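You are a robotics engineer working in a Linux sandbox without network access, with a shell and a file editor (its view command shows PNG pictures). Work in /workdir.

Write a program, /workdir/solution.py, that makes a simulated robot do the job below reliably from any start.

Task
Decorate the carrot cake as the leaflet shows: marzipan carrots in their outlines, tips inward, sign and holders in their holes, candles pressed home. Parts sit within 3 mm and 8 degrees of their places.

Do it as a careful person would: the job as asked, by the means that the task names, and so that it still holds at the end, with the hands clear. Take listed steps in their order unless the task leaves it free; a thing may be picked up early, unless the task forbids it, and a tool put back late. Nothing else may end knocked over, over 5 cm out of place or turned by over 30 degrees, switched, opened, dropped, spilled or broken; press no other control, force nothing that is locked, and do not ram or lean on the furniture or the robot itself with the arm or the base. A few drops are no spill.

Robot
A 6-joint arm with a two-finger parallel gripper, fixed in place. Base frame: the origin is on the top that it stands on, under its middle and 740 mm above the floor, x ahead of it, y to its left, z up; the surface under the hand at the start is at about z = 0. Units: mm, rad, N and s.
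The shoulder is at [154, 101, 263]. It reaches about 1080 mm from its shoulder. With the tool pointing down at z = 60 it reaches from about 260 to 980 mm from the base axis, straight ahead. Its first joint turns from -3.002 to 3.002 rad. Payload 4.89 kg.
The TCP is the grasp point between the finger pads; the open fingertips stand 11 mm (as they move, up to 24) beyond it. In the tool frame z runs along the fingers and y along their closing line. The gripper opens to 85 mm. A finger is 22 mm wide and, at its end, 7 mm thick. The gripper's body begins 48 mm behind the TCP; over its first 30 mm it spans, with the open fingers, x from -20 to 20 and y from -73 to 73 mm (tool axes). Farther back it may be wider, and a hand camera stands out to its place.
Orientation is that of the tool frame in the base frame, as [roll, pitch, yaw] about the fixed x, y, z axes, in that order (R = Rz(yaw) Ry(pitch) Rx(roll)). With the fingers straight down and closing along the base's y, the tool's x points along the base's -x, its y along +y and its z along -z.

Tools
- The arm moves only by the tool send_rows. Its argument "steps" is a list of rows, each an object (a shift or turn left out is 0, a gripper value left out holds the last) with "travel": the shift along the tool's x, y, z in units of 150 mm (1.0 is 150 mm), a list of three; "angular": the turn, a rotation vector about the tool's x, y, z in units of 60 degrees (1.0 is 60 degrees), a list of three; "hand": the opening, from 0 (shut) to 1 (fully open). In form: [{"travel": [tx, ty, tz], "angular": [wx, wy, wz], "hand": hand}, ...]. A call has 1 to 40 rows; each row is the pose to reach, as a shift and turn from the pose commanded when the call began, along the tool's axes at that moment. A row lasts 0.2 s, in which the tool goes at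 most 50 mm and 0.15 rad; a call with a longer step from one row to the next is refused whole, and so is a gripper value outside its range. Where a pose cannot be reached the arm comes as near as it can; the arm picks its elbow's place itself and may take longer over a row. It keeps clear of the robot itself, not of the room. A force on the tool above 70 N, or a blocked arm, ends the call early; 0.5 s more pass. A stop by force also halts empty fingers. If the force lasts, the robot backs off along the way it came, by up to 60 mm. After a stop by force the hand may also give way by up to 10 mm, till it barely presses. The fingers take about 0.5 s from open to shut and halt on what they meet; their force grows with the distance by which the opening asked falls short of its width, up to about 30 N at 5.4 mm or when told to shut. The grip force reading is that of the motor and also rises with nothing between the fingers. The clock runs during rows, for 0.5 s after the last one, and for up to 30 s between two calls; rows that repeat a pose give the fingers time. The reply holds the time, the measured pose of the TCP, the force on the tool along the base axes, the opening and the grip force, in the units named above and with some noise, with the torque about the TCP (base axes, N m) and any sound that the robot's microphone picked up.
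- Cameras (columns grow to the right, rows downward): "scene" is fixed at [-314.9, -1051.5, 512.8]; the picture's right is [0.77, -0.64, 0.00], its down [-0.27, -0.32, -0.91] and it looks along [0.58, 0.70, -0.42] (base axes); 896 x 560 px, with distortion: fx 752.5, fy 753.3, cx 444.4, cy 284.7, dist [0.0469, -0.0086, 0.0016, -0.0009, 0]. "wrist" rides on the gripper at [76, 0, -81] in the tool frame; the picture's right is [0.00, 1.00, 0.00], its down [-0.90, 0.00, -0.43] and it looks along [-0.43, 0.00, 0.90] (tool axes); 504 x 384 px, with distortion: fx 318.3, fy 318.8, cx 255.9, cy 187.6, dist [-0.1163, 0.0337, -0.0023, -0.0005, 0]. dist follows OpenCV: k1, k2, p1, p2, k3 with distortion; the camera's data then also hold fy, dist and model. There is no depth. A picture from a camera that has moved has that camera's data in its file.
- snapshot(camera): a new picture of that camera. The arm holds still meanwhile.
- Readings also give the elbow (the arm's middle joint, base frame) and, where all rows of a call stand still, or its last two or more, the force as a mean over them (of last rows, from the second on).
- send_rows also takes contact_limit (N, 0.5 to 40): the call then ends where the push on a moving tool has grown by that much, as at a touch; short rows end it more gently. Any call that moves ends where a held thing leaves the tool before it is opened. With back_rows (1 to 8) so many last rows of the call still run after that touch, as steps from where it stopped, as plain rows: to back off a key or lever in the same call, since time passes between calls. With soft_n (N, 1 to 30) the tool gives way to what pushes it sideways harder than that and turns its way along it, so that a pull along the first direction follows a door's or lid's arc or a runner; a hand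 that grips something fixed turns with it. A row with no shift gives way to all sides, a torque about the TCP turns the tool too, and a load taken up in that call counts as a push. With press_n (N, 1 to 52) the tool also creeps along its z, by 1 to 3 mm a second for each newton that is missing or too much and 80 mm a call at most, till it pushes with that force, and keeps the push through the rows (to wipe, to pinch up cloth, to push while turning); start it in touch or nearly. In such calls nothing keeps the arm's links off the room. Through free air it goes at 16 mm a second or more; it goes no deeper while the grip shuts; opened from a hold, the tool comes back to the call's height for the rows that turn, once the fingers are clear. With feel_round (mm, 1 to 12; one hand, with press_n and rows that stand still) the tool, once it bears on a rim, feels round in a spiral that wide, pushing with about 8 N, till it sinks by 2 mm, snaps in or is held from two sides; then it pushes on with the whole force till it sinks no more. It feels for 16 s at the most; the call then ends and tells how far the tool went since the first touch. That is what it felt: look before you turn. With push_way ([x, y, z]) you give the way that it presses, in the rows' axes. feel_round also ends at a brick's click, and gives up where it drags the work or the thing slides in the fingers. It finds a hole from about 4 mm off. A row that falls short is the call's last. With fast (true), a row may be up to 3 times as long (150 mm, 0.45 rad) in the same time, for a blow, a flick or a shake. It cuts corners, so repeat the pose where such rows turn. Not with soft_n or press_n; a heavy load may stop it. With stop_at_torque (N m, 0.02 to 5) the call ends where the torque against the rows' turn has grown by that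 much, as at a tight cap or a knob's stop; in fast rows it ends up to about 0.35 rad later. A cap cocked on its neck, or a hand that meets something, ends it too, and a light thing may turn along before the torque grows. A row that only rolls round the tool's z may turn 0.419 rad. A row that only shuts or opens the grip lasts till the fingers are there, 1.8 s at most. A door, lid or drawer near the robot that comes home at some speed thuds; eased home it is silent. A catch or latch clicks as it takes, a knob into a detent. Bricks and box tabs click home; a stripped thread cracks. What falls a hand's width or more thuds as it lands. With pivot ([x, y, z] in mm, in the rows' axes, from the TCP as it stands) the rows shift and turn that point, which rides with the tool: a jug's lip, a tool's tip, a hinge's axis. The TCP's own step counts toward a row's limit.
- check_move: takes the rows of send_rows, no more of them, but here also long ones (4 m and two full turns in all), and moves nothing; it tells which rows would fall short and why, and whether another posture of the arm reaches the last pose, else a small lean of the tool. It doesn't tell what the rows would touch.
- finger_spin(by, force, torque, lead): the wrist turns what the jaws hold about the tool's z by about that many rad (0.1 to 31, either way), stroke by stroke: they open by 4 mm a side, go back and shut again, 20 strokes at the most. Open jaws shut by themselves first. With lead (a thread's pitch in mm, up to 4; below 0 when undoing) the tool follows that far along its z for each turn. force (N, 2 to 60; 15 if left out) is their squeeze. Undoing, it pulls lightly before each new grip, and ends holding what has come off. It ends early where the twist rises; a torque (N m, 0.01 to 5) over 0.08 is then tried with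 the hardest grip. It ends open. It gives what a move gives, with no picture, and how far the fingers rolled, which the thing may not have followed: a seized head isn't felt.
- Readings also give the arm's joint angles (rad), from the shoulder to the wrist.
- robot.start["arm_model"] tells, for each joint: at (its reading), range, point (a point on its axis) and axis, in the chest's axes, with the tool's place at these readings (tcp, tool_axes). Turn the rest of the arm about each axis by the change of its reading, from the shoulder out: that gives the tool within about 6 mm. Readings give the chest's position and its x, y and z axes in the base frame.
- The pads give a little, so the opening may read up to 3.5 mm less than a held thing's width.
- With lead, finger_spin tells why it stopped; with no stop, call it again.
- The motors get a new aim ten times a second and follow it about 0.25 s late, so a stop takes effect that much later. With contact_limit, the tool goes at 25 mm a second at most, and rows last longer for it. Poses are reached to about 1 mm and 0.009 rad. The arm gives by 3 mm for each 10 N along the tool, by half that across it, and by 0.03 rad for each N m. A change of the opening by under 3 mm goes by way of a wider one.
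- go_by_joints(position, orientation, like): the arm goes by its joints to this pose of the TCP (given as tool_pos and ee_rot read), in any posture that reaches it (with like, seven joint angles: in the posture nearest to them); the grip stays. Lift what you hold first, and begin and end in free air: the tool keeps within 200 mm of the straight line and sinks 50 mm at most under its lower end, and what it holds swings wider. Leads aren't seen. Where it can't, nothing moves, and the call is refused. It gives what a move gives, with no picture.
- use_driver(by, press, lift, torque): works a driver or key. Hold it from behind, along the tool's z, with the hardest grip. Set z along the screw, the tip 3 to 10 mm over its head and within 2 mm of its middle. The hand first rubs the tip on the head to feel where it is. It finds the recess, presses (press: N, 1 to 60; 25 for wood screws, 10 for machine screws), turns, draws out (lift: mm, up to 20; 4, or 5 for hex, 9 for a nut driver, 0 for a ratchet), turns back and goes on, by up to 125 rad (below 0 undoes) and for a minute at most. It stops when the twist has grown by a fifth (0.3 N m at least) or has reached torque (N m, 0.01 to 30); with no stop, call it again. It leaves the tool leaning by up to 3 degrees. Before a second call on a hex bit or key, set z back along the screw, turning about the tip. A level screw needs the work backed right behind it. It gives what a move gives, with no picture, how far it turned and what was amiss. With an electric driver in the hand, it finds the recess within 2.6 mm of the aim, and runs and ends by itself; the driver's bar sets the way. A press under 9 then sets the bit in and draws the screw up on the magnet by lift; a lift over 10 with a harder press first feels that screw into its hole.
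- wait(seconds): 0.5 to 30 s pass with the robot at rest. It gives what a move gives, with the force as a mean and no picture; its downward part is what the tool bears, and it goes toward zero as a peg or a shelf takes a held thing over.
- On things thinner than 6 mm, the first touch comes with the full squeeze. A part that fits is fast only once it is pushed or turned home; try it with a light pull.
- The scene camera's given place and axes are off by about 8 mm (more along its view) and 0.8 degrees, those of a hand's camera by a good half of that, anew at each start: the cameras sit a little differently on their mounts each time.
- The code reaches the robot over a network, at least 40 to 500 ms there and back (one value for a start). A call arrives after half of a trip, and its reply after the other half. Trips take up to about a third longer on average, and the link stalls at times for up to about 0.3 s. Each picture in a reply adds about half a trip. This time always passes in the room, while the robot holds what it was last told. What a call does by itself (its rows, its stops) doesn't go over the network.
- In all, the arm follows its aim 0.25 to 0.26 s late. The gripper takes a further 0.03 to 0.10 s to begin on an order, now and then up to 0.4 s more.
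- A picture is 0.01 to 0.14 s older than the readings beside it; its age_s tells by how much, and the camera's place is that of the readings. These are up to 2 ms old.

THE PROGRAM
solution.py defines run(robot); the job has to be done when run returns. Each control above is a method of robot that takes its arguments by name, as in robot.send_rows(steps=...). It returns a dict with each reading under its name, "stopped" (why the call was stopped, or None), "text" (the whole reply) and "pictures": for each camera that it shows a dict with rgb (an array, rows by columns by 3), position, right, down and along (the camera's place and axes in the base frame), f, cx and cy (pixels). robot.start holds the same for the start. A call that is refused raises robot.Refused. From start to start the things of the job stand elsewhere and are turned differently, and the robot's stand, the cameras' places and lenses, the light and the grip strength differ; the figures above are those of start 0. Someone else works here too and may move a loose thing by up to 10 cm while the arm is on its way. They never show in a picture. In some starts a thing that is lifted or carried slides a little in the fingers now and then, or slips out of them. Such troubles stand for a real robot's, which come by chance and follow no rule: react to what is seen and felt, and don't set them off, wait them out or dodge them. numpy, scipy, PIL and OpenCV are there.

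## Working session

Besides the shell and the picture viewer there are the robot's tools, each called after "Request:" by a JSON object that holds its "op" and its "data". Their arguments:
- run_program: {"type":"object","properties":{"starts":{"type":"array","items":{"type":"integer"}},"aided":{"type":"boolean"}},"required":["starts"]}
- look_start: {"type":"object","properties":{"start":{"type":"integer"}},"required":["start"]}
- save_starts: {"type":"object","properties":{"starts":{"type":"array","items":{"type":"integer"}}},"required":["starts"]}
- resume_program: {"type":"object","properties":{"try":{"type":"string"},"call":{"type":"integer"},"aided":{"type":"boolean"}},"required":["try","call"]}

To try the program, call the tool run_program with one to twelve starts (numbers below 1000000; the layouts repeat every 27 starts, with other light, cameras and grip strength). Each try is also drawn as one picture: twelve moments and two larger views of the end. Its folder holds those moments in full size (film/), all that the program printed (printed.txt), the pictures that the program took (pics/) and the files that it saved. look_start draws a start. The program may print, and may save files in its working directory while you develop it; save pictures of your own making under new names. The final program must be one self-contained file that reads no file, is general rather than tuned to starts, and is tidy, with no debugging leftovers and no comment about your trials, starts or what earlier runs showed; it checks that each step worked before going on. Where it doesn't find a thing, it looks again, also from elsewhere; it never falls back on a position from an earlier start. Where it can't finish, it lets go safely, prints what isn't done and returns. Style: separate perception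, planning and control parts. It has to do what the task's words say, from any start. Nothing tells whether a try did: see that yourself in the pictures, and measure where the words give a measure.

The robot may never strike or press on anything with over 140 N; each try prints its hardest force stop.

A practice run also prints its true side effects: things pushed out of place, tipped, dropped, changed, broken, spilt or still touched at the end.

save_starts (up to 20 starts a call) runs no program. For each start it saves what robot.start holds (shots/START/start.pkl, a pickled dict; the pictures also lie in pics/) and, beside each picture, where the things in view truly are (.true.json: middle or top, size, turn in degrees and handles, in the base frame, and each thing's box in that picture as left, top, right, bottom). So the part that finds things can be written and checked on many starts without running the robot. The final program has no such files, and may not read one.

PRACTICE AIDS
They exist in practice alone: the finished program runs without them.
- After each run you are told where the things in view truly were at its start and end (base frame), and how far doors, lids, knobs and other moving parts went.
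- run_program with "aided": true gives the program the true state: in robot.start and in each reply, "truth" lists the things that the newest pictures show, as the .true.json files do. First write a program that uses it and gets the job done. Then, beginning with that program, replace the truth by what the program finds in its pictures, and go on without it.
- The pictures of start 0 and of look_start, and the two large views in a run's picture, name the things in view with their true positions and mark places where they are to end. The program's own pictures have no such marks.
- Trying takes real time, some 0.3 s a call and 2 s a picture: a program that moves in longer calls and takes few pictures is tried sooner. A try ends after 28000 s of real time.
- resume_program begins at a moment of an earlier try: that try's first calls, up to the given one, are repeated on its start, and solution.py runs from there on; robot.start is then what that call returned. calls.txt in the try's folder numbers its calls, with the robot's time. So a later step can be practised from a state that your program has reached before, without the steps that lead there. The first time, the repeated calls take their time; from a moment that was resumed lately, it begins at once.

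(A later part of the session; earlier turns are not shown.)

```bash
cd /workdir; cat src/24_parts* src/30_plan_arm* src/32_plan_path*
```

```text
def silhouette(view, kind, pose, spacing=2.5):
    """Points round a thing's outline in a view, with their outward normals and their pieces' numbers."""
    hulls, found = [], []
    for _, points in kind.pieces:
        pixels = view.project(carry(pose, points))
        ring = cv2.convexHull(pixels.astype(np.float32), returnPoints=False)[:, 0]
        ring = np.r_[ring, ring[0]]
        edges = np.diff(pixels[ring], axis=0)
        run = np.r_[0, np.cumsum(np.linalg.norm(edges, axis=1))]
        count = int(np.clip(run[-1] / spacing, 6, 90))
        stops = (np.arange(count) + 0.5) * run[-1] / count
        edge = np.clip(np.searchsorted(run, stops) - 1, 0, len(edges) - 1)
        share = ((stops - run[edge]) / np.maximum(np.diff(run)[edge], 1e-9))[:, None]
        outward = unit(edges)[:, ::-1] * [1, -1]
        hulls.append((outward, dot(outward, pixels[ring[:-1]])))
        found.append(((1 - share) * points[ring[edge]] + share * points[ring[edge + 1]], outward[edge]))
    points, normals = map(np.concatenate, zip(*found))
    piece = np.repeat(np.arange(len(found)), [len(some) for some, _ in found])
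    beyond, outer = view.project(carry(pose, points)) + normals, np.ones(len(points), bool)
    for number, (outward, offsets) in enumerate(hulls):
        outer &= (piece == number) | ((beyond @ outward.T - offsets).max(axis=1) > 0.5)
    return points[outer], normals[outer], piece[outer]


def edge_marks(view, kind, pose, reach, world=None):
    """Where a thing's outline shows, up to `reach` px from where it should, and how well each point fits."""
    points, normals, piece = silhouette(view, kind, pose)
    placed = carry(pose, points)
    pixels = view.project(placed)
    seen = view.read(view.clear, pixels) > 0.9
    if world is not None:
        seen &= world.in_sight(view.eye, placed + 0.7 * Z, world.near(kind, pose[:3, 3], 20)[:1])
    points, normals, piece, pixels = points[seen], normals[seen], piece[seen], pixels[seen]
    if not len(points):
        return Marks(view, points, pixels, normals), np.zeros(0)
    steps = np.arange(-reach - 3, reach + 3.1, 0.5)
    lines = pixels[:, None] + normals[:, None] * steps[:, None]
    rgb, own = view.read(view.rgb, lines), np.zeros(lines.shape[:2])
    colours = np.array([colour for colour, _ in kind.pieces])[piece]
    for colour in set(colours):
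        own[colours == colour] = view.read(view.colour(colour), lines[colours == colour])
    own = ndimage.uniform_filter1d(own, 5, axis=1)
    drop = np.clip(own[:, 2:-10] - own[:, 10:-2], 0, 1)
    change = np.linalg.norm(rgb[:, 8:-4] - rgb[:, 4:-8], axis=-1) / (rgb[:, 6:-6].mean(axis=-1) + 30)
    strength, offsets = np.sqrt(change) * (drop + 0.15), steps[6:-6]
    best = (strength * np.exp(-0.5 * (offsets / (1.5 * reach)) ** 2)).argmax(axis=1)
    near = np.abs(np.arange(len(offsets)) - best[:, None]) <= 3
    peak = np.maximum(change - 0.6 * (change * near).max(axis=1, keepdims=True), 0) * near
    offset = peak @ offsets / np.maximum(peak.sum(axis=1), 1e-9)
    rows = np.arange(len(best))
    certainty = ramp(change[rows, best], 0.02, 0.1) * (0.25 + 0.75 * ramp(drop[rows, best], 0.05, 0.45))
    marks = Marks(view, points, pixels + normals * offset[:, None], normals, certainty)
    return marks, certainty * np.exp(-0.5 * (offset / 0.8) ** 2)


def agreement(views, kind, pose, world=None):
    """How well each point of a thing's outline that is in sight fits the views, from 0 to 1."""
    return np.concatenate([edge_marks(view, kind, pose, 2, world)[1] for view in views])


def fit_part(views, kind, belief, world=None, reaches=(4, 3, 2, 1.5, 1)):
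    """The pose near a believed one at which a thing's outline fits the views, and its score from 0 to 1."""
    pose = belief.pose
    for reach in reaches:
        found = [edge_marks(view, kind, pose, max(reach * view.scale(pose[:3, 3]), 1.5), world)[0] for view in views]
        pose = adjust(pose, [marks for marks in found if len(marks.points)], belief, 0.4 * reach)
    fits = agreement(views, kind, pose, world)
    return pose, fits.sum() / max(len(fits), 25)


def peaks(view, kind, world):
    """Rays through the middles of patches that have a kind's colour and lie in the work area."""
    scale = view.focal[0] / max(view.eye[2] - 20, 100)
    patch = cv2.GaussianBlur(view.colour(kind.colour) * view.clear, (0, 0), 3.5 * scale)
    size = 2 * int(7 * scale) + 1
    rows, columns = np.nonzero((patch == cv2.dilate(patch, np.ones((size, size), np.uint8))) & (patch > 0.22))
    if not len(rows):
        return np.zeros((0, 3))
    pixels = np.c_[columns, rows][np.argsort(-patch[rows, columns])]
    return view.rays(pixels)[within(carry(inverse(world.board), view.on_level(pixels, 10))[:, :2], *WORK_AREA)]


def guesses(views, kind, world, eye, ray):
    """For each way of lying, the pose on a ray that covers most of the kind's colours."""
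    line = eye + ray * ((np.arange(min(eye[2] - 40, 130), 0, -1.5) - eye[2]) / min(ray[2], -0.2))[:, None]
    above = line[:, 2] - world.ground(line)
    cores = [(colour, 0.5 * (points + points.mean(axis=0))[::3]) for colour, points in kind.pieces]
    spins = turn(Z, np.arange(24) * 15 * DEG)
    for rest in kind.rests + kind.leans:
        height = kind.height(rest[2, :3])
        reached = np.flatnonzero(above < height)
        if not len(reached) or above[reached[0]] < height - 12:
            continue
        poses = (shift(line[reached[0]]) @ spins @ rest)[:, None] @ shift(kind.middles)
        poses = poses.reshape(-1, 4, 4)
        cover = np.mean([view.read(view.colour(colour), view.project(carry(poses, core))).mean(axis=1)
                         for view in views for colour, core in cores], axis=0)
        if cover.max() > 0.3:
            yield poses[cover.argmax()]


@dataclass
class Bearing(Belief):
    """A belief that also holds that a thing bears on some solids: with both its halves, if both are near them."""

    halves: list = ()
    solids: list = ()

    def rows(self, pose):
        rows = [super().rows(pose)]
        gaps = [clearance(self.solids, carry(pose, half)[:, None], 9) for half in self.halves]
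        for half, some in zip(self.halves, gaps):
            if some.min() < max(min(map(min, gaps)), 0) + 3:
                point = half[some.argmin()]
                normal = unit(clearance(self.solids, carry(pose, point + 0.1 * np.eye(3))[:, None], 10) - some.min())
                rows.append((np.r_[normal, np.cross(point, normal)][None] / 0.4, [some.min() / 0.4]))
        return tuple(map(np.concatenate, zip(*rows)))


def settled(views, kind, pose, score, world):
    """A fit made to agree with how things lie: bearing on something, and in a level rest if nearly so."""
    solids = [solid for solid in world.fixtures() if solid.distance(pose[:3, 3]) < 70]
    if abs(clearance(solids, carry(pose, kind.shell), 9)) > 6:
        return pose, score
    belief = Bearing(pose, [3, 3, 3, 0.2, 0.2, 0.2], halves=kind.halves, solids=solids)
    pose, score = fit_part(views, kind, belief, world, (1.5, 1))
    for rest in kind.rests:
        up = pose[:3, :3] @ rest[2, :3]
        if kind.round and abs(rest[2, 2]) < 0.5:
            up = unit(np.cross(pose[:3, 2], np.cross(Z, pose[:3, 2])))
        tilt = angle_between(up, Z)
        flat = pose_of(turn(unit(np.cross(up, Z)), tilt)[:3, :3] @ pose[:3, :3], pose[:3, 3])
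        flat[2, 3] = world.ground(pose[:3, 3]) + kind.height(rest[2, :3])
        near = tilt < (14 if kind.round else 25) * DEG and abs(flat[2, 3] - pose[2, 3]) < 3
        if near and clearance(solids, carry(flat, kind.points), 1) > -1.5:
            flat, flat_score = fit_part(views, kind, Belief(flat, [3, 3, 0.6, 0.003, 0.003, 0.2]), world, (1.5, 1))
            if flat_score > score - 0.15:
                pose, score = flat, flat_score + 0.035 * (rest is kind.rests[0])
    return shift(-clearance(solids, carry(pose, kind.shell), 3) * Z) @ pose, score


def fit_held(view, kind, pose):
    """The pose of a pinched thing: the believed one, unless it has plainly slid down or turned between the pads."""
    closing = view.tool[:3, 1]
    level = unit(np.cross(closing, Z))
    axes = pose_of(np.stack([level, closing, np.cross(level, closing)], axis=1), carry(view.tool, 15 * Z))
    stayed, least = fit_part([view], kind, Belief(pose, [0.5, 0.2, 0.5, 0.01, 0.02, 0.01], axes), None, (1.5, 1))
    slides = shift(np.array([0, -5, -10])[:, None, None] * Z) @ turn(Y, np.array([0, -14, 14]) * DEG)
    fits = [fit_part([view], kind, Belief(guess, [0.7, 0.2, 3, 0.01, 0.1, 0.01], axes), None, (3, 1.5, 1))
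            for guess in axes @ slides.reshape(-1, 4, 4) @ inverse(axes) @ pose]
    slid, score = max(fits, key=lambda fit: fit[1] - 0.008 * gap(fit[0][:3, 3], pose[:3, 3]))
    moved = np.abs(carry(slid, kind.skin) - carry(pose, kind.skin)).max()
    return slid if score > max(least + 0.08, 0.35) and moved > 2 else pose


def ring_shown(view, cake, hole):
    """The share of the ring round a hole in the cake that a view shows."""
    pixels = view.project(carry(cake, hole + lathe((3.5, 0.5), (5, 0.5))))
    return view.read(view.colour("ring") * view.clear, pixels).mean()


def upright_frame(kind, pose):
    """The pose of a round thing with its y axis level, if it lies; any other pose as it is."""
    return frame_along(pose[:3, 2], pose[:3, 3]) if kind.round and abs(pose[2, 2]) < 0.95 else pose


def nearest_spin(kind, pose, earlier):
    """The pose of a round thing turned about its axis as it was earlier; any other pose as it is."""
    relative = inverse(pose) @ earlier
    return pose @ turn(Z, kind.round * np.arctan2(relative[1, 0] - relative[0, 1], relative[0, 0] + relative[1, 1]))


def spot_parts(views, kind, world, near=None, reach=np.inf):
    """Loose things of a kind that some views show, as poses and scores, best first."""
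    found = []
    for view in views:
        for ray in peaks(view, kind, world):
            if near is not None and np.linalg.norm(np.cross(near - view.eye, ray)) > reach:
                continue
            line = view.eye + ray * np.arange(60, 600, 2.0)[:, None]
            if any(score > 0.55 and clearance(kind.solids, carry(inverse(pose), line), 2) < 1
                   for pose, score in found):
                continue
            fits = []
            for guess in guesses(views, kind, world, view.eye, ray):
                belief = Belief(guess, [4, 4, 3, 0.25, 0.25, 0.25])
                pose, score = fit_part(views, kind, belief, None, (4, 2.5, 1.5))
                fits.append((pose, score))
            fits = [fit_part(views, kind, Belief(pose, [3, 3, 3, 0.2, 0.2, 0.2]), world, (1.5, 1))
                    for pose, score in sorted(fits, key=lambda fit: -fit[1])[:3] if score > 0.25]
            fits = [settled(views, kind, *fit, world) for fit in fits]
            fits = [fit for fit in fits if abs(clearance(world.fixtures(), carry(fit[0], kind.points), 9)) < 4]
            if fits:
                found.append(max(fits, key=lambda fit: fit[1]))
    distinct = []
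    for pose, score in sorted(found, key=lambda fit: -fit[1]):
        if all(gap(pose[:3, 3], other[:3, 3]) > 11 for other, _ in distinct):
            distinct.append((pose, score))
    return distinct

# ======================================================================================
# Planning
# ======================================================================================


class Kinematics:
    """Closed-form kinematics of the arm in its elbow-up posture."""

    def __init__(self, start):
        model = start["arm_model"]
        joints = [0, 1, 3, 4, 5, 6]
        point, axis = np.array(model["point"])[joints], np.array(model["axis"])[joints]
        self.low, self.high = np.array(model["range"])[joints].T + [[0.06], [-0.06]]
        self.low[4], self.high[4] = 35 * DEG, 142 * DEG
        self.root = point[0] + start["chest position"]
        self.upper_side, self.fore_side, self.wrist_side = (point[[1, 2, 4]] - point[0]) @ axis[1]
        self.upper = np.linalg.norm(np.cross(point[2] - point[1], axis[1]))
        self.fore = gap(point[3], point[2])
        self.wrist = abs((point[5] - point[4]) @ axis[4])
        self.tool = (np.array(model["tcp"]) - point[4]) @ axis[5]

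    @staticmethod
    def _heading(angle):
        """The level unit vectors along and beside the arm's plane."""
        cos, sin, zero = np.cos(angle), np.sin(angle), np.zeros_like(angle)
        return np.stack([cos, sin, zero], axis=-1), np.stack([-sin, cos, zero], axis=-1)

    def joints(self, poses):
        """Joint angles for tool poses, and whether each is in reach."""
        x_axis, z_axis = poses[..., :3, 0], poses[..., :3, 2]
        wrist = poses[..., :3, 3] - self.tool * z_axis - self.root
        side = self.wrist_side / np.maximum(np.hypot(wrist[..., 0], wrist[..., 1]), 1e-6)
        q0 = np.arctan2(wrist[..., 1], wrist[..., 0]) - np.arcsin(np.minimum(side, 1))
        ahead, beside = self._heading(q0)
        q4 = angle_between(z_axis, beside)
        link = unit(np.cross(z_axis, beside))
        end = wrist - self.wrist * link
        out, up = dot(end, ahead), end[..., 2]
        bend = (out ** 2 + up ** 2 - self.upper ** 2 - self.fore ** 2) / (2 * self.upper * self.fore)
        q2 = np.arccos(np.clip(bend, -1, 1))
        q1 = np.arctan2(out, up) - np.arctan2(self.fore * np.sin(q2), self.upper + self.fore * np.cos(q2))
        q3 = q1 + q2 - np.arctan2(-link[..., 2], dot(link, ahead))
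        q5 = np.arctan2(dot(x_axis, np.cross(link, z_axis)), -dot(x_axis, link))
        q = np.stack([q0, q1, q2, q3, q4, q5], axis=-1)
        return q, (side < 0.9) & (bend < 0.97) & np.all((q > self.low) & (q < self.high), axis=-1)

    def _chain(self, q):
        ahead, beside = self._heading(q[..., 0])
        _, q1, q2, q3, q4, q5 = np.moveaxis(q[..., None], -2, 0)
        elbow = self.root + self.upper * (np.sin(q1) * ahead + np.cos(q1) * Z)
        end = elbow + self.fore * (np.sin(q1 + q2) * ahead + np.cos(q1 + q2) * Z)
        link = np.cos(q1 + q2 - q3) * ahead - np.sin(q1 + q2 - q3) * Z
        z_axis = np.sin(q4) * np.cross(beside, link) + np.cos(q4) * beside
        x_axis = np.sin(q5) * np.cross(link, z_axis) - np.cos(q5) * link
        return beside, elbow, end, link, x_axis, z_axis

    def poses(self, q):
        beside, _, end, link, x_axis, z_axis = self._chain(q)
        position = end + self.wrist_side * beside + self.wrist * link + self.tool * z_axis
        return pose_of(np.stack([x_axis, np.cross(z_axis, x_axis), z_axis], axis=-1), position)

    def spheres(self, q):
        """Centres and radii of spheres that cover the links from the upper arm to the wrist."""
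        beside, elbow, end, link, _, z_axis = self._chain(q)
        upper, fore, wrist = (side * beside for side in (self.upper_side, self.fore_side, self.wrist_side))
        centre = end + wrist + self.wrist * link
        limbs = [((self.root + elbow) / 2 + upper, elbow + upper, 58, 4),
                 (elbow + fore, end + fore, 42, 14),
                 (end + fore - 22 * beside, end + wrist, 44, 5),
                 (end + wrist - 22 * link, centre, 44, 4),
                 (centre - 22 * z_axis, centre + 50 * z_axis, 44, 3)]
        centres = np.concatenate([np.linspace(a, b, count, axis=-2) for a, b, _, count in limbs], axis=-2)
        return centres, np.concatenate([np.full(count, radius) for _, _, radius, count in limbs])



class Trouble(Exception):
    """A step did not go as planned."""


class Missing(Exception):
    """A thing that the job needs cannot be found."""


@dataclass
class Hand:
    """The hand's opening and, in the tool's frame, points on what it holds."""

    opening: float
    load: np.ndarray = field(default_factory=lambda: np.zeros((0, 3)))

    @property
    def points(self):
        return np.concatenate([finger_points(round(self.opening)), self.load])

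    @property
    def spheres(self):
        return hand_spheres(round(self.opening))

    def lowest(self, poses, spare=0.0):
        """The height of the lowest point, with some room to spare round all but the fingers."""
        spheres = carry(poses, self.spheres[:, :3])[..., 2] - self.spheres[:, 3] - spare
        return np.minimum(carry(poses, self.points)[..., 2].min(axis=-1), spheres.min(axis=-1))


class Paths:
    """Plans motions of the arm that keep clear of everything in the world."""

    ROW_SHIFT, ROW_TURN = 42.0, 0.12
    TRAVEL_MARGIN = 14.0
    JOINT_EFFORT = np.array([1.5, 1.5, 1.5, 0.8, 0.8, 0.6])

    def __init__(self, kinematics, world):
        self.kinematics, self.world = kinematics, world
        self.random, self.refused = np.random.default_rng(0), []

    def shun(self, pose):
        """Takes note that the robot finds a pose out of reach."""
        self.refused.append(self.kinematics.joints(pose)[0])

    def from_refused(self, q):
        """How well joint angles keep clear of all those that the robot has refused, in about mm."""
        apart = np.abs(q[..., None, :5] - np.reshape(self.refused, (-1, 6))[:, :5]).max(axis=-1)
        return 4 * (apart.min(axis=-1, initial=np.pi) / DEG - 2.5)

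    def slack(self, poses, hand, solids, most=20.0):
        """Free room round fingers, hand and arm beyond what each needs; -inf out of reach."""
        q, reached = self.kinematics.joints(poses)
        centres, radii = self.kinematics.spheres(q)
        bodies = [(carry(poses, hand.points), 0.0, 0.0, 4.0),
                  (carry(poses, hand.spheres[:, :3]), hand.spheres[:, 3], 3.0, 6.0),
                  (centres, radii, 8.0, 8.0)]
        room = np.where(reached, np.minimum(self.from_refused(q), most), -np.inf)
        for points, radius, from_things, from_stand in bodies:
            for group, need in ((solids, from_things), (ROBOT_STAND, from_stand)):
                room = np.minimum(room, clearance(group, points, most + need, radius) - need)
        return room

    def effort(self, start, q):
        return np.linalg.norm((q - start) * self.JOINT_EFFORT, axis=-1)

    def _rows(self, waypoints, fineness=1):
        """Tool poses along straight lines in joint space."""
        rows = []
        for a, b in zip(waypoints, waypoints[1:]):
            poses = self.kinematics.poses(np.linspace(a, b, 9))
            steps = inverse(poses[:-1]) @ poses[1:]
            count = 8 * max(np.linalg.norm(steps[:, :3, 3], axis=1).max() / self.ROW_SHIFT,
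                            np.linalg.norm(rotation_vector(steps), axis=1).max() / self.ROW_TURN)
            rows.append(np.linspace(a, b, fineness * int(np.ceil(count)) + 1)[1:])
        return self.kinematics.poses(np.concatenate(rows))

    def _raised(self, pose, hand, solids, height):
        """Joint angles as far above a pose as is free, up to where the hand clears `height`."""
        rise = np.linspace(0, max(height - hand.lowest(pose), 0), 9)
        poses = shift(rise[:, None] * Z) @ pose
        room = self.slack(poses, hand, solids)
        q = self.kinematics.joints(poses)[0]
        free = (room > min(room[0], self.TRAVEL_MARGIN) - 0.5) & (np.abs(q[:, 5] - q[0, 5]) < 1)
        return q[max(np.cumprod(free).sum() - 1, 0)]

    def route(self, start, goal, hand):
        """Rows from one tool pose to another, over the loose things unless the way is short; or None."""
        solids, ends = self.world.solids(), np.stack([start, goal])
        first, last = self.kinematics.joints(ends)[0]
        end_room = np.maximum(self.slack(ends, hand, solids), -20)
        low = min(hand.lowest(ends).min(), CLUTTER_HEIGHT) - 12
        near = gap(start[:3, 3], goal[:3, 3]) < 160
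        heights = [0] * near + [CLUTTER_HEIGHT + 15, 180, 250]
        raised = [[self._raised(end, hand, solids, height) for end in ends] for height in heights]
        for attempt in range(160):
            a, b = raised[attempt % len(raised)]
            spread = 0.6 * np.sqrt(attempt // len(raised) / 40)
            via = (a + b) / 2 + spread * self.random.normal(size=6) * [0.8, 0.5, 0.5, 1, 1, 0.5]
            waypoints = [first, a, via, b, last] if spread else [first, a, b, last]
            poses = self._rows(waypoints, fineness=2)
            from_ends = np.linalg.norm(poses[:, None, :3, 3] - ends[:, :3, 3], axis=-1)
            need = np.minimum((end_room + 0.1 * from_ends).min(axis=1), self.TRAVEL_MARGIN) - 1
            if np.all(hand.lowest(poses) > low) and np.all(self.slack(poses, hand, solids) > need):
                return self._rows(waypoints)
        return None

    def viewpoints(self, start, target, distance, hand, mount, earlier=(), lean=15 * DEG, height=45.0, roll=0.0):
        """Tool poses from which the hand's camera sees a point, best first.

        They look from about `lean` off the vertical and keep the hand above `height`. They look from
        another side than the earlier views did, with the camera turned by at least `roll` from those.
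        """
        tilts = [np.eye(4)] + [turn(axis, angle * DEG) for axis in (X, Y) for angle in (-40, -20, 20, 40)]
        spins = turn(Z, np.arange(18) * 20 * DEG)
        tools = (spins[:, None] @ TOOL_DOWN @ np.array(tilts)).reshape(-1, 4, 4)
        aims = unit([[0, -0.1, 1], [-0.28, -0.15, 1], [0.28, -0.15, 1], [0, -0.28, 1]])
        cameras = np.repeat(tools @ mount, len(aims), axis=0)
        rays = (cameras[:, :3, :3] @ np.tile(aims, (len(tools), 1))[..., None])[..., 0]
        cameras[:, :3, 3] = target - distance * rays
        poses = cameras @ inverse(mount)
        q, reached = self.kinematics.joints(poses)
        cost = self.effort(self.kinematics.joints(start)[0], q) + 3 * np.abs(angle_between(rays, -Z) - lean)
        cost += angle_between(poses[:, :3, 2], -Z) + 0.2 * (np.arange(len(poses)) % len(aims) > 0)
        for view in earlier:
            cost += 14 * np.maximum(38 * DEG - angle_between(rays, target - view.eye), 0)
            cost += 6 * np.maximum(roll - np.linalg.norm(rotation_vector(inverse(view.camera) @ cameras), axis=1), 0)
        under = [part for part in self.world.parts if part.seat is not None or gap(part.position, target) < 15]
        usable = reached & (hand.lowest(poses) > height)
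        usable[usable] = self.world.in_sight(cameras[usable, :3, 3], target + 8 * Z, under, skip=25, margin=6)
        order, solids = np.flatnonzero(usable)[np.argsort(cost[usable])], self.world.solids()
        for batch in np.array_split(order, len(order) // 40 + 1):
            if len(batch):
                yield from poses[batch][self.slack(poses[batch], hand, solids) > self.TRAVEL_MARGIN]
```

```bash
cd /workdir; cat src/34_plan_grasp* src/40_arm*
```

```text
LEAST_ROOM = 1.0
STAND_OFF = 70.0
LET_GO = 8.0
FIRM, WEAK = 0.5, 0.2


def attitudes(headings, tilts, leans):
    """Turns of the tool from straight down: leans about its closing line, tilts of that line, headings."""
    heading, tilt, lean = grid(headings, tilts, leans).T * DEG
    return turn(Z, heading) @ turn(X, tilt) @ turn(Y, lean) @ TOOL_DOWN


def on_tiptoe(turns, opening):
    """The tool, so turned, with the lowest part of its fingertips at the origin."""
    tips = carry(turns, finger_points(opening)[:8])
    lowest = tips[..., 2].min(axis=1, keepdims=True)
    shares = ramp(tips[..., 2] - lowest, 9, 0)[..., None]
    return shift(-np.c_[(shares * tips[..., :2]).sum(axis=1) / shares.sum(axis=1), lowest]) @ turns


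@lru_cache(maxsize=None)
def grasps_of(grip, least_hold):
    """Tool poses in a thing's frame for a grip, their costs, and a number that equally turned ones share."""
    spins, pitches = np.array(list(grip.spins)) * DEG, np.arange(24) * 15 * DEG
    turns = (turn(Z, spins)[:, None] @ turn(Y, pitches)).reshape(-1, 4, 4)
    tip, depths = fingertip(grip.width), np.r_[np.arange(0.2, 5.1, 0.8), 7, 9, 13, 17]
    pads = grid([-8.5, -7, -5.5, -4, -2, 0, 2, 4, 5.5, 7, 8.5], [0], tip - depths)
    poses = (turns[:, None] @ shift(-pads)).reshape(-1, 4, 4)
    x, _, z = np.moveaxis(carry(inverse(poses), np.linspace(-0.5, 0.5, 9)[:, None] * grip.length * Z), -1, 0)
    inside = np.minimum(PAD_HALF_WIDTH - np.abs(x), tip - z)
    hold = np.mean(ramp(inside, -0.5, 2.5) + 0.25 * ramp(inside, 2.5, 7), axis=1) / 1.25
    costs = 5 * (1 - hold) + 0.03 * np.abs(x.mean(axis=1))
    costs += np.repeat(list(grip.spins.values()), len(pitches) * len(pads))
    kept = hold > least_hold
    return grip.frame @ poses[kept], costs[kept], np.flatnonzero(kept) // len(pads)


def tilt_cost(z_up):
    """What it costs to lean the tool, by the upward share of its z axis."""
    return 0.8 * np.arccos(np.clip(-z_up, -1, 1)) ** 2


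def tightness(room):
    """What it costs to have so little room round the hand."""
    return np.where(room > LEAST_ROOM, 0.6 * np.maximum(2.2 - room, 0) + 0.02 * np.maximum(10 - room, 0), np.inf)


def backed(tool, distances):
    return tool[..., None, :, :] @ shift(-np.array(distances, float)[:, None] * Z)


def cheapest(costs, groups):
    """The index of the cheapest in each group, cheapest first."""
    order = np.argsort(costs)
    return order[np.sort(np.unique(groups[order], return_index=True)[1])]


def untried(part, tools):
    """Which tool poses differ from all in which a thing has been handled."""
    return ~np.any([np.zeros(len(tools), bool), *(alike(tools, tried, 9, 20 * DEG) for tried in part.tried)], axis=0)


@dataclass
class Put:
    """Where to let a thing go: its pose, the shift up to where it hovers first, and the seat (or -1) below."""

    pose: np.ndarray
    way_in: np.ndarray
    seat: int
    drop: float

    def moved(self, move):
        return replace(self, pose=move @ self.pose)

    def course(self, held):
        """The tool's poses when it hovers, when it lets go and when it has backed off."""
        tool, far = backed(self.pose @ inverse(held), [0, STAND_OFF])
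        return shift(self.way_in) @ tool, tool, far


@dataclass
class Goals:
    """Several puts, field by field, and their costs."""

    poses: np.ndarray
    ways_in: np.ndarray
    seats: np.ndarray
    drops: np.ndarray
    costs: np.ndarray

    def put(self, index):
        return Put(self.poses[index], self.ways_in[index], self.seats[index], self.drops[index])


@dataclass
class Pick:
    """How to take a thing, and a put that can follow."""

    grip: Grip
    grasp: np.ndarray       # the tool's pose in the frame of the thing as it lies
    held: np.ndarray        # the thing's pose in the tool's frame, once the pads have turned it
    opening: float
    put: Put


@dataclass
class Shove:
    """A level stroke of the shut fingers from a pose of the tool, and how far it should move a thing."""

    start: np.ndarray
    stroke: np.ndarray
    way: np.ndarray


class Places:
    """Chooses where a thing is to be let go: on the cake, or on open ground from which it can be taken better."""

    RELEASES = attitudes([0], np.arange(-55, 56, 11), np.arange(-75, 76, 15))
    USUAL_PINCHES = shift(3 * Z) @ on_tiptoe(attitudes(np.arange(0, 360, 45), [0], [-40, -20, 0, 20, 40]), 32)

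    def __init__(self, paths):
        self.paths, self.world, self.kinematics = paths, paths.world, paths.kinematics

    def seats(self, kind):
        """The free places on the cake."""
        spins = np.arange(0, 360, 15 if kind.round else 360)
        seats, drops, spins = grid(self.world.free_seats(kind), kind.drops, spins).T
        seats, costs = seats.astype(int), np.array([kind.drops[drop] for drop in drops])
        poses = self.world.cake @ np.array(kind.seats)[seats] @ shift(drops[:, None] * Z) @ turn(Z, spins * DEG)
        return Goals(poses, (kind.depth + 25) * poses[:, :3, 2], seats, drops, costs)

    def access(self, spots, solids):
        """The share of the usual pinches for which there is room at each of some spots on the ground."""
        tools = backed(shift(spots)[:, None] @ self.USUAL_PINCHES, [0, STAND_OFF])
        return np.mean(self.paths.slack(tools, Hand(32), solids, 3).min(axis=2) > LEAST_ROOM, axis=1)

    def open_ground(self, near, without=None):
        """Spots of bare, level ground that the hand can reach from most sides, the best ones near a point."""
        solids = self.world.solids(without)
        flat = grid(np.arange(-240, 111, 43), np.arange(-350, 351, 50))
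        flat = flat[~within(flat, PAPER[0] - 35, PAPER[1] + 35)]
        spots = carry(self.world.board, np.c_[flat, BOARD_TOP * within(flat, 40 - BOARD_HALF, BOARD_HALF - 40)])
        spots = spots[clearance(solids, spots[:, None] + lathe((0, 6), (20, 6), (40, 6)), 6) > 5]
        return spots[np.argsort(np.linalg.norm(spots - near, axis=1) - 1200 * self.access(spots, solids))[:8]]

    def releases(self, kind, width, grasps):
        """For each grasp and attitude: what it costs to let go so, the TCP's height, and the thing's fall."""
        ups = self.RELEASES[:, 2, :3] @ np.swapaxes(grasps[:, :3, :3], 1, 2)
        touching = kind.height(ups) + dot(ups, grasps[:, None, :3, 3])
        lowest = np.minimum(*(Hand(opening).lowest(self.RELEASES, 3) for opening in (width, width + LET_GO)))
        heights = np.maximum(touching + 0.5, 1.3 * LEAST_ROOM - lowest)
        falls = heights - touching
        costs = kind.awkward(ups) + falls / 5 + np.maximum(falls - 12, 0) + 0.3 * tilt_cost(self.RELEASES[:, 2, 2])
        return costs, heights, falls

    def benches(self, kind, width, grasp, spots):
        """Poses over some spots from which a thing, held by a grasp, falls so that it lies well."""
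        costs, heights, falls = (values[0] for values in self.releases(kind, width, grasp[None]))
        headings = np.arange(0, 360, 30) + self.paths.random.integers(30)
        spot, heading, way = grid(range(len(spots)), headings, np.argsort(costs)[:12]).astype(int).T
        tools = shift(spots[spot] + heights[way, None] * Z) @ turn(Z, heading * DEG) @ self.RELEASES[way]
        return Goals(tools @ inverse(grasp), np.tile(40 * Z, (len(way), 1)), np.full(len(way), -1), falls[way],
                     3 * costs[way] + 0.1 * spot)

    def _room(self, tools, ways_in, width, solids):
        """The least room that the hand has as it comes down to some poses, lets go and backs off."""
        entry = shift(ways_in[:, None] * np.array([[0], [0.5], [1]])) @ tools[:, None]
        leaving = backed(tools, [0, 20, 45, STAND_OFF])
        return np.minimum(self.paths.slack(entry, Hand(width), solids, 10).min(axis=1),
                          self.paths.slack(leaving, Hand(width + LET_GO), solids, 10).min(axis=1))

    def pairs(self, width, grasps, costs, groups, goals, starts, solids):
        """Pairs of a grasp's number and a put for which the hand has room, about the best first."""
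        start_joints = self.kinematics.joints(starts)[0]
        tips = np.concatenate([finger_points(round(width + extra))[:8] for extra in (0, LET_GO)])
        x_up, y_up, z_up = (goals.poses[:, 2, :3] @ grasps[:, :3, axis].T for axis in range(3))
        bounds = costs + goals.costs[:, None] + tilt_cost(z_up) + 1.5 * np.maximum(-x_up, 0)
        pairs = np.flatnonzero((z_up < -0.1) & (np.abs(y_up) < 0.85))
        pairs, tried = pairs[np.argsort(bounds.flat[pairs])], np.zeros(0, int)
        for first in range(0, min(len(pairs), 400000), 8000):
            goal, grasp = np.unravel_index(pairs[first:first + 8000], bounds.shape)
            tools, sorts = goals.poses[goal] @ grasps[grasp], groups[grasp] * len(goals.poses) + goal
            q, reached = self.kinematics.joints(tools)
            room = clearance(solids, carry(tools, tips), 10)
            totals = bounds[goal, grasp] + tightness(room) + 0.15 * self.paths.effort(start_joints[grasp], q)
            usable = np.flatnonzero(reached & (room > LEAST_ROOM) & ~np.isin(sorts, tried))
            usable = usable[cheapest(totals[usable], sorts[usable])]
            for batch in filter(len, np.array_split(usable, len(usable) // 150 + 1)):
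                tried = np.r_[tried, sorts[batch]]
                room = self._room(tools[batch], goals.ways_in[goal[batch]], width, solids)
                for index in batch[np.argsort(totals[batch] + tightness(room))][:np.sum(room > LEAST_ROOM)]:
                    yield grasp[index], goals.put(goal[index])
                if len(tried) > 5000:
                    return

    def puts(self, held, width, goals, tool, solids):
        """Ways to bring a thing, which has a pose in the tool's frame, to one of the goals."""
        none = np.zeros(1, int)
        return (put for _, put in self.pairs(width, inverse(held)[None], none, none, goals, tool[None], solids))


class Grasps:
    """Chooses how to pinch a thing so that it can be both taken and put down, or else how to shove it."""

    SKEWS = (0, 20, -20, 40, -40, 60, -60)
    SHOVERS = on_tiptoe(attitudes(np.arange(0, 360, 22.5), [-20, 0, 20], np.arange(-60, 61, 15)), 0)

    def __init__(self, places):
        self.places, self.paths, self.world, self.kinematics = places, places.paths, places.world, places.kinematics

    def access(self, part):
        spot = np.r_[part.position[:2], self.world.ground(part.position)]
        return self.places.access(spot[None], self.world.solids(part))[0]

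    def lies_well(self, part):
        """Whether a thing lies as it would if it had been laid on open ground."""
        return part.kind.awkward(part.pose[2, :3]) < 0.5 and self.access(part) > 0.7

    def way_out(self, part):
        """The shift that frees a thing: along its axis out of a hole, else straight up."""
        sunk = clearance(self.world.solids(part), carry(part.pose, part.kind.skin), 1) < -7
        return (part.kind.depth + 12) * part.pose[:3, 2] if sunk else 6 * Z

    def _taking(self, part, turned, width, grasps, solids):
        """What it costs to come in, pinch and leave by each grasp, and the opening to come with."""
        tools = turned @ grasps
        across = (carry(part.pose, part.kind.points) @ tools[:, :3, 1].T) - dot(tools[:, :3, 3], tools[:, :3, 1])
        needed = np.maximum(2 * np.round(np.abs(across).max(axis=0)), width)
        choices = np.minimum(needed + np.array([[16], [9], [5]]), FULL_OPENING)
        rooms = np.zeros(choices.shape)
        for opening in np.unique(choices):
            near = backed(tools[np.nonzero(choices == opening)[1]], [0, 12])
            rooms[choices == opening] = clearance(solids, carry(near, finger_points(round(opening))), 10).min(axis=1)
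        widest = np.ptp(part.kind.points @ grasps[:, :3, 1].T, axis=0)
        shuts = (widest < width + 3) | (clearance(part.kind.solids, carry(grasps, finger_points(round(width))), 1) > 0)
        costs = np.where(shuts, tightness(rooms) + [[0], [0.4], [1.2]], np.inf)
        openings, costs = choices[costs.argmin(axis=0), np.arange(len(tools))], costs.min(axis=0)
        lifted = shift(self.way_out(part)) @ tools
        course = np.concatenate([backed(tools, [0, 35, STAND_OFF]), backed(lifted, [0, 25, 50])], axis=1)
        for opening in np.unique(openings[np.isfinite(costs)]):
            some = (openings == opening) & np.isfinite(costs)
            costs[some] += 0.3 * tightness(self.paths.slack(course[some], Hand(opening), solids, 10).min(axis=1))
        loads = carry(course[:, 3:] @ inverse(grasps)[:, None], part.kind.points[::5])
        return np.where(clearance(solids, loads, 1).min(axis=1) > -0.5, costs, np.inf), openings

    def _lots(self, part, turned, grip, least_hold, solids, extra_cost=None):
        """Grasps by which a thing can be taken if the pads turn it so, with costs, groups and openings, in lots."""
        grasps, costs, groups = grasps_of(grip, least_hold)
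        tools = turned @ grasps
        keep = (tools[:, 2, 2] < -0.15) & (np.abs(tools[:, 2, 1]) < 0.65)
        keep[keep] = self.kinematics.joints(tools[keep])[1] & untried(part, tools[keep])
        keep[keep] = clearance(solids, carry(tools[keep], finger_points(round(grip.width))[:8]), 2) > LEAST_ROOM
        grasps, groups = grasps[keep], groups[keep]
        costs = costs[keep] + tilt_cost(tools[keep, 2, 2]) + 2 * np.abs(tools[keep, 2, 1])
        if extra_cost is not None and len(grasps):
            best = cheapest(costs, groups)
            extras = dict(zip(groups[best], extra_cost(grasps[best])))
            costs = costs + [extras[group] for group in groups]
        order = np.argsort(costs)
        for first in range(0, len(order), 600):
            lot = order[first:first + 600]
            extra, openings = self._taking(part, turned, grip.width, grasps[lot], solids)
            fine = np.isfinite(extra)
            if fine.any():
                yield grasps[lot][fine], (costs[lot] + extra)[fine], groups[lot][fine], openings[fine]

    def for_seats(self, part, least_hold):
        """Ways to take a thing after which it can be put into a free place on the cake."""
        solids, goals = self.world.solids(part), self.places.seats(part.kind)
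        for grip in part.kind.grips:
            offers = {}
            for grasps, costs, groups, openings in self._lots(part, part.pose, grip, least_hold, solids):
                for index, put in self.places.pairs(grip.width, grasps, costs, groups, goals, part.pose @ grasps, solids):
                    offers[groups[index]] = offers.get(groups[index], 0) + 1
                    if offers[groups[index]] < 4:
                        yield Pick(grip, grasps[index], inverse(grasps[index]), openings[index], put)

    def _for_bench(self, part, turned, grip, least_hold, solids):
        """The best few grasps of a grip by which a thing can be taken and laid down well, with costs and openings."""
        def letting_go(grasps):
            return 1.5 * self.places.releases(part.kind, grip.width, grasps)[0].min(axis=1)

        for grasps, costs, groups, openings in self._lots(part, turned, grip, least_hold, solids, letting_go):
            return [(costs[index], grip, grasps[index], openings[index]) for index in cheapest(costs, groups)[:6]]
        return []

    def for_benches(self, part, least_hold):
        """Ways to take a thing to open ground; where no other will do, the pads turn it as they shut."""
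        solids, spots = self.world.solids(part), None
        pivot = shift(carry(part.pose, part.kind.grips[0].frame[:3, 3]))
        sunk = min(clearance(solids, carry(part.pose, part.kind.points), 0), 0)
        for skew in self.SKEWS:
            turned = pivot @ turn(Z, skew * DEG) @ inverse(pivot) @ part.pose
            if clearance(solids, carry(turned, part.kind.points), 0) < sunk - 1:
                continue
            options = [option for grip in part.kind.grips
                       for option in self._for_bench(part, turned, grip, least_hold, solids)]
            for _, grip, grasp, opening in sorted(options, key=lambda option: option[0]):
                spots = self.places.open_ground(part.position, part) if spots is None else spots
                goals = self.places.benches(part.kind, grip.width, grasp, spots)
                for put in islice(self.places.puts(inverse(grasp), grip.width, goals, turned @ grasp, solids), 1):
                    yield Pick(grip, inverse(part.pose) @ turned @ grasp, inverse(grasp), opening, put)

    def shoves(self, part):
        """Ways to shove a thing that cannot be pinched to where the hand has more room, best first."""
        solids, shell = self.world.solids(part), carry(part.pose, part.kind.shell)
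        ways = np.concatenate([circle(length, count=16) for length in (25, 45, 70)])
        tracks = shell + 2 * Z + (ways[:, None] * np.linspace(0.1, 1, 6)[:, None])[:, :, None]
        ways = ways[clearance(solids, tracks, 0).min(axis=1) > -0.5]
        ends = part.position + ways
        ends[:, 2] = self.world.ground(ends)
        worth = self.places.access(ends, solids) - self.access(part) - np.linalg.norm(ways, axis=1) / 1000
        strokes = [stroke for index in np.argsort(-worth)[:min(np.sum(worth > 0), 20)]
                   for stroke in self._strokes(part, shell, ways[index], -4 * worth[index], solids)]
        return [shove for _, shove in sorted(strokes, key=lambda stroke: stroke[0])]

    def _strokes(self, part, shell, way, base_cost, solids):
        """The best few strokes, with their costs, that meet a thing squarely and move it by a way."""
        ahead, middle = unit(way), carry(part.pose, part.kind.grips[0].frame[:3, 3])
        floor = self.world.ground(shell[shell[:, 2].argmin()])
        tools = np.concatenate([shift([*middle[:2], floor + lift]) @ self.SHOVERS for lift in (1.2, BOARD_TOP + 1.2)])
        ends = shift(np.array([-20 * ahead, way - 10 * ahead]))[:, None] @ tools
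        keep = self.kinematics.joints(ends)[1].all(axis=0)
        keep &= clearance(solids, carry(ends, finger_points(0)[:8]), 2).min(axis=0) > LEAST_ROOM
        tools, steps = tools[keep], np.arange(-60, 1, 3.0)
        # The gap between fingers and thing shrinks as fast as the fingers go if they meet it squarely.
        tip = fingertip(0)
        fingers = Solid.box(np.eye(4), [-PAD_HALF_WIDTH, -7, tip - 60], [PAD_HALF_WIDTH, 7, tip])
        gaps = fingers.distance(carry(inverse(shift(steps[:, None] * ahead) @ tools[:, None]), shell[::2])).min(axis=2)
        rows, touch = np.arange(len(tools)), np.argmax(gaps < 2, axis=1)
        square = (gaps[rows, touch - 1] - gaps[rows, touch]) / 3
        starts = shift((steps[touch] - 9)[:, None] * ahead) @ tools
        strokes = way + (9 + gaps[rows, touch])[:, None] * ahead
        costs = base_cost + 4 * (1 - square) + tilt_cost(tools[:, 2, 2])
        chosen = np.flatnonzero((touch > 0) & (square > 0.7) & untried(part, starts))
        chosen = chosen[np.argsort(costs[chosen])][:150]
        if not len(chosen):
            return []
        sweep = shift(strokes[chosen, None] * np.linspace(0, 1, 6)[:, None]) @ starts[chosen, None]
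        course = np.concatenate([sweep, backed(sweep[:, -1], [35, STAND_OFF])], axis=1)
        coming = backed(starts[chosen], [0, 15, 35, STAND_OFF])
        room = np.minimum(self.paths.slack(course, Hand(0), solids, 3).min(axis=1),
                          self.paths.slack(coming, Hand(0), self.world.solids(), 3).min(axis=1))
        return [(costs[index], Shove(starts[index], strokes[index], way)) for index in chosen[room > LEAST_ROOM][:2]]


# ======================================================================================
# Control
# ======================================================================================


class Arm:
    """Moves the tool along poses given in the base frame, and reads the robot's senses."""

    def __init__(self, robot):
        self.robot, self.reading = robot, robot.start
        self.order = FULL_OPENING
        self.heard = ""

    @property
    def pose(self):
        return pose_of(Rotation.from_euler("xyz", self.reading["ee_rot"]).as_matrix(), self.reading["tool_pos"])

    @property
    def opening(self):
        return float(self.reading["opening"])

    @property
    def holding(self):
        return self.order == 0 and self.opening > 1.5

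    def _steps(self, poses):
        """Rows for poses; their rotation vectors run on past half a turn without a jump."""
        moves = inverse(self.pose) @ poses
        steps, last = [], np.zeros(3)
        for move, vector in zip(moves, rotation_vector(moves)):
            last = min(vector, vector - 2 * np.pi * unit(vector), key=lambda option: gap(option, last))
            steps.append({"travel": (move[:3, 3] / 150).tolist(), "angular": (last / (60 * DEG)).tolist(),
                          "hand": self.order / FULL_OPENING})
        return steps

    def _send(self, steps, **options):
        """Sends rows, and tells whether they were cut short."""
        try:
            self.reading = self.robot.send_rows(steps=steps, **options)
        except self.robot.Refused as refusal:
            raise Trouble(f"a move was refused: {refusal}") from refusal
        self.heard += "".join(line for line in self.reading["text"].splitlines() if "heard" in line)
        return bool(self.reading["stopped"]) or "out of reach" in self.reading["text"]

    def refusal(self, poses):
        """The first of some poses that the robot itself finds out of reach, or None."""
        poses = poses[np.unique(np.linspace(0, len(poses) - 1, 40).round().astype(int))]
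        try:
            row = re.search(r"fall short.*?row (\d+)", self.robot.check_move(steps=self._steps(poses))["text"])
        except self.robot.Refused:
            return poses[len(poses) // 2]
        return row and poses[int(row[1]) - 1]

    def follow(self, poses):
        """Goes through poses in free air."""
        while len(poses):
            turned = np.linalg.norm(rotation_vector(inverse(self.pose) @ poses[:39]), axis=1)
            count = max(int(np.cumprod(turned < 2.0).sum()), 1)
            steps, poses = self._steps(poses[:count]), poses[count:]
            if self._send(steps if len(poses) else steps + steps[-1:]):
                raise Trouble(f"a move ended early: {self.reading['stopped'] or 'out of reach'}")

    def glide(self, goal, stride=12.0):
        """Goes straight to a pose in free air."""
        self.follow(straight(self.pose, goal, stride))

    def settle(self, goal, point):
        """Shifts the tool until a point that rides with it is where it would be at the goal."""
        for _ in range(4):
            miss = carry(goal, point) - carry(self.pose, point)
            if np.linalg.norm(miss) < 0.45:
                break
            self.follow(straight(self.pose, shift(miss) @ self.pose, 5.0))

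    def feel(self, vector, limit, stride=1.0, **options):
        """Shifts the tool slowly until its push has grown by `limit` N, and tells whether it did."""
        poses = straight(self.pose, shift(vector) @ self.pose, max(stride, np.linalg.norm(vector) / 38))
        steps = self._steps(poses)
        return self._send(steps + steps[-1:], contact_limit=limit, **options)

    def open(self, opening):
        if abs(opening - self.order) > 0.5:
            self.order = opening
            self._send(self._steps(self.pose[None]))

    def shut(self):
        self.open(0)

    def snapshot(self, mount):
        picture = self.robot.snapshot(camera="wrist")["pictures"]["wrist"]
        return View(picture, self.pose, self.opening, mount)

    def overview(self):
        return View(self.robot.snapshot(camera="scene")["pictures"]["scene"])
```

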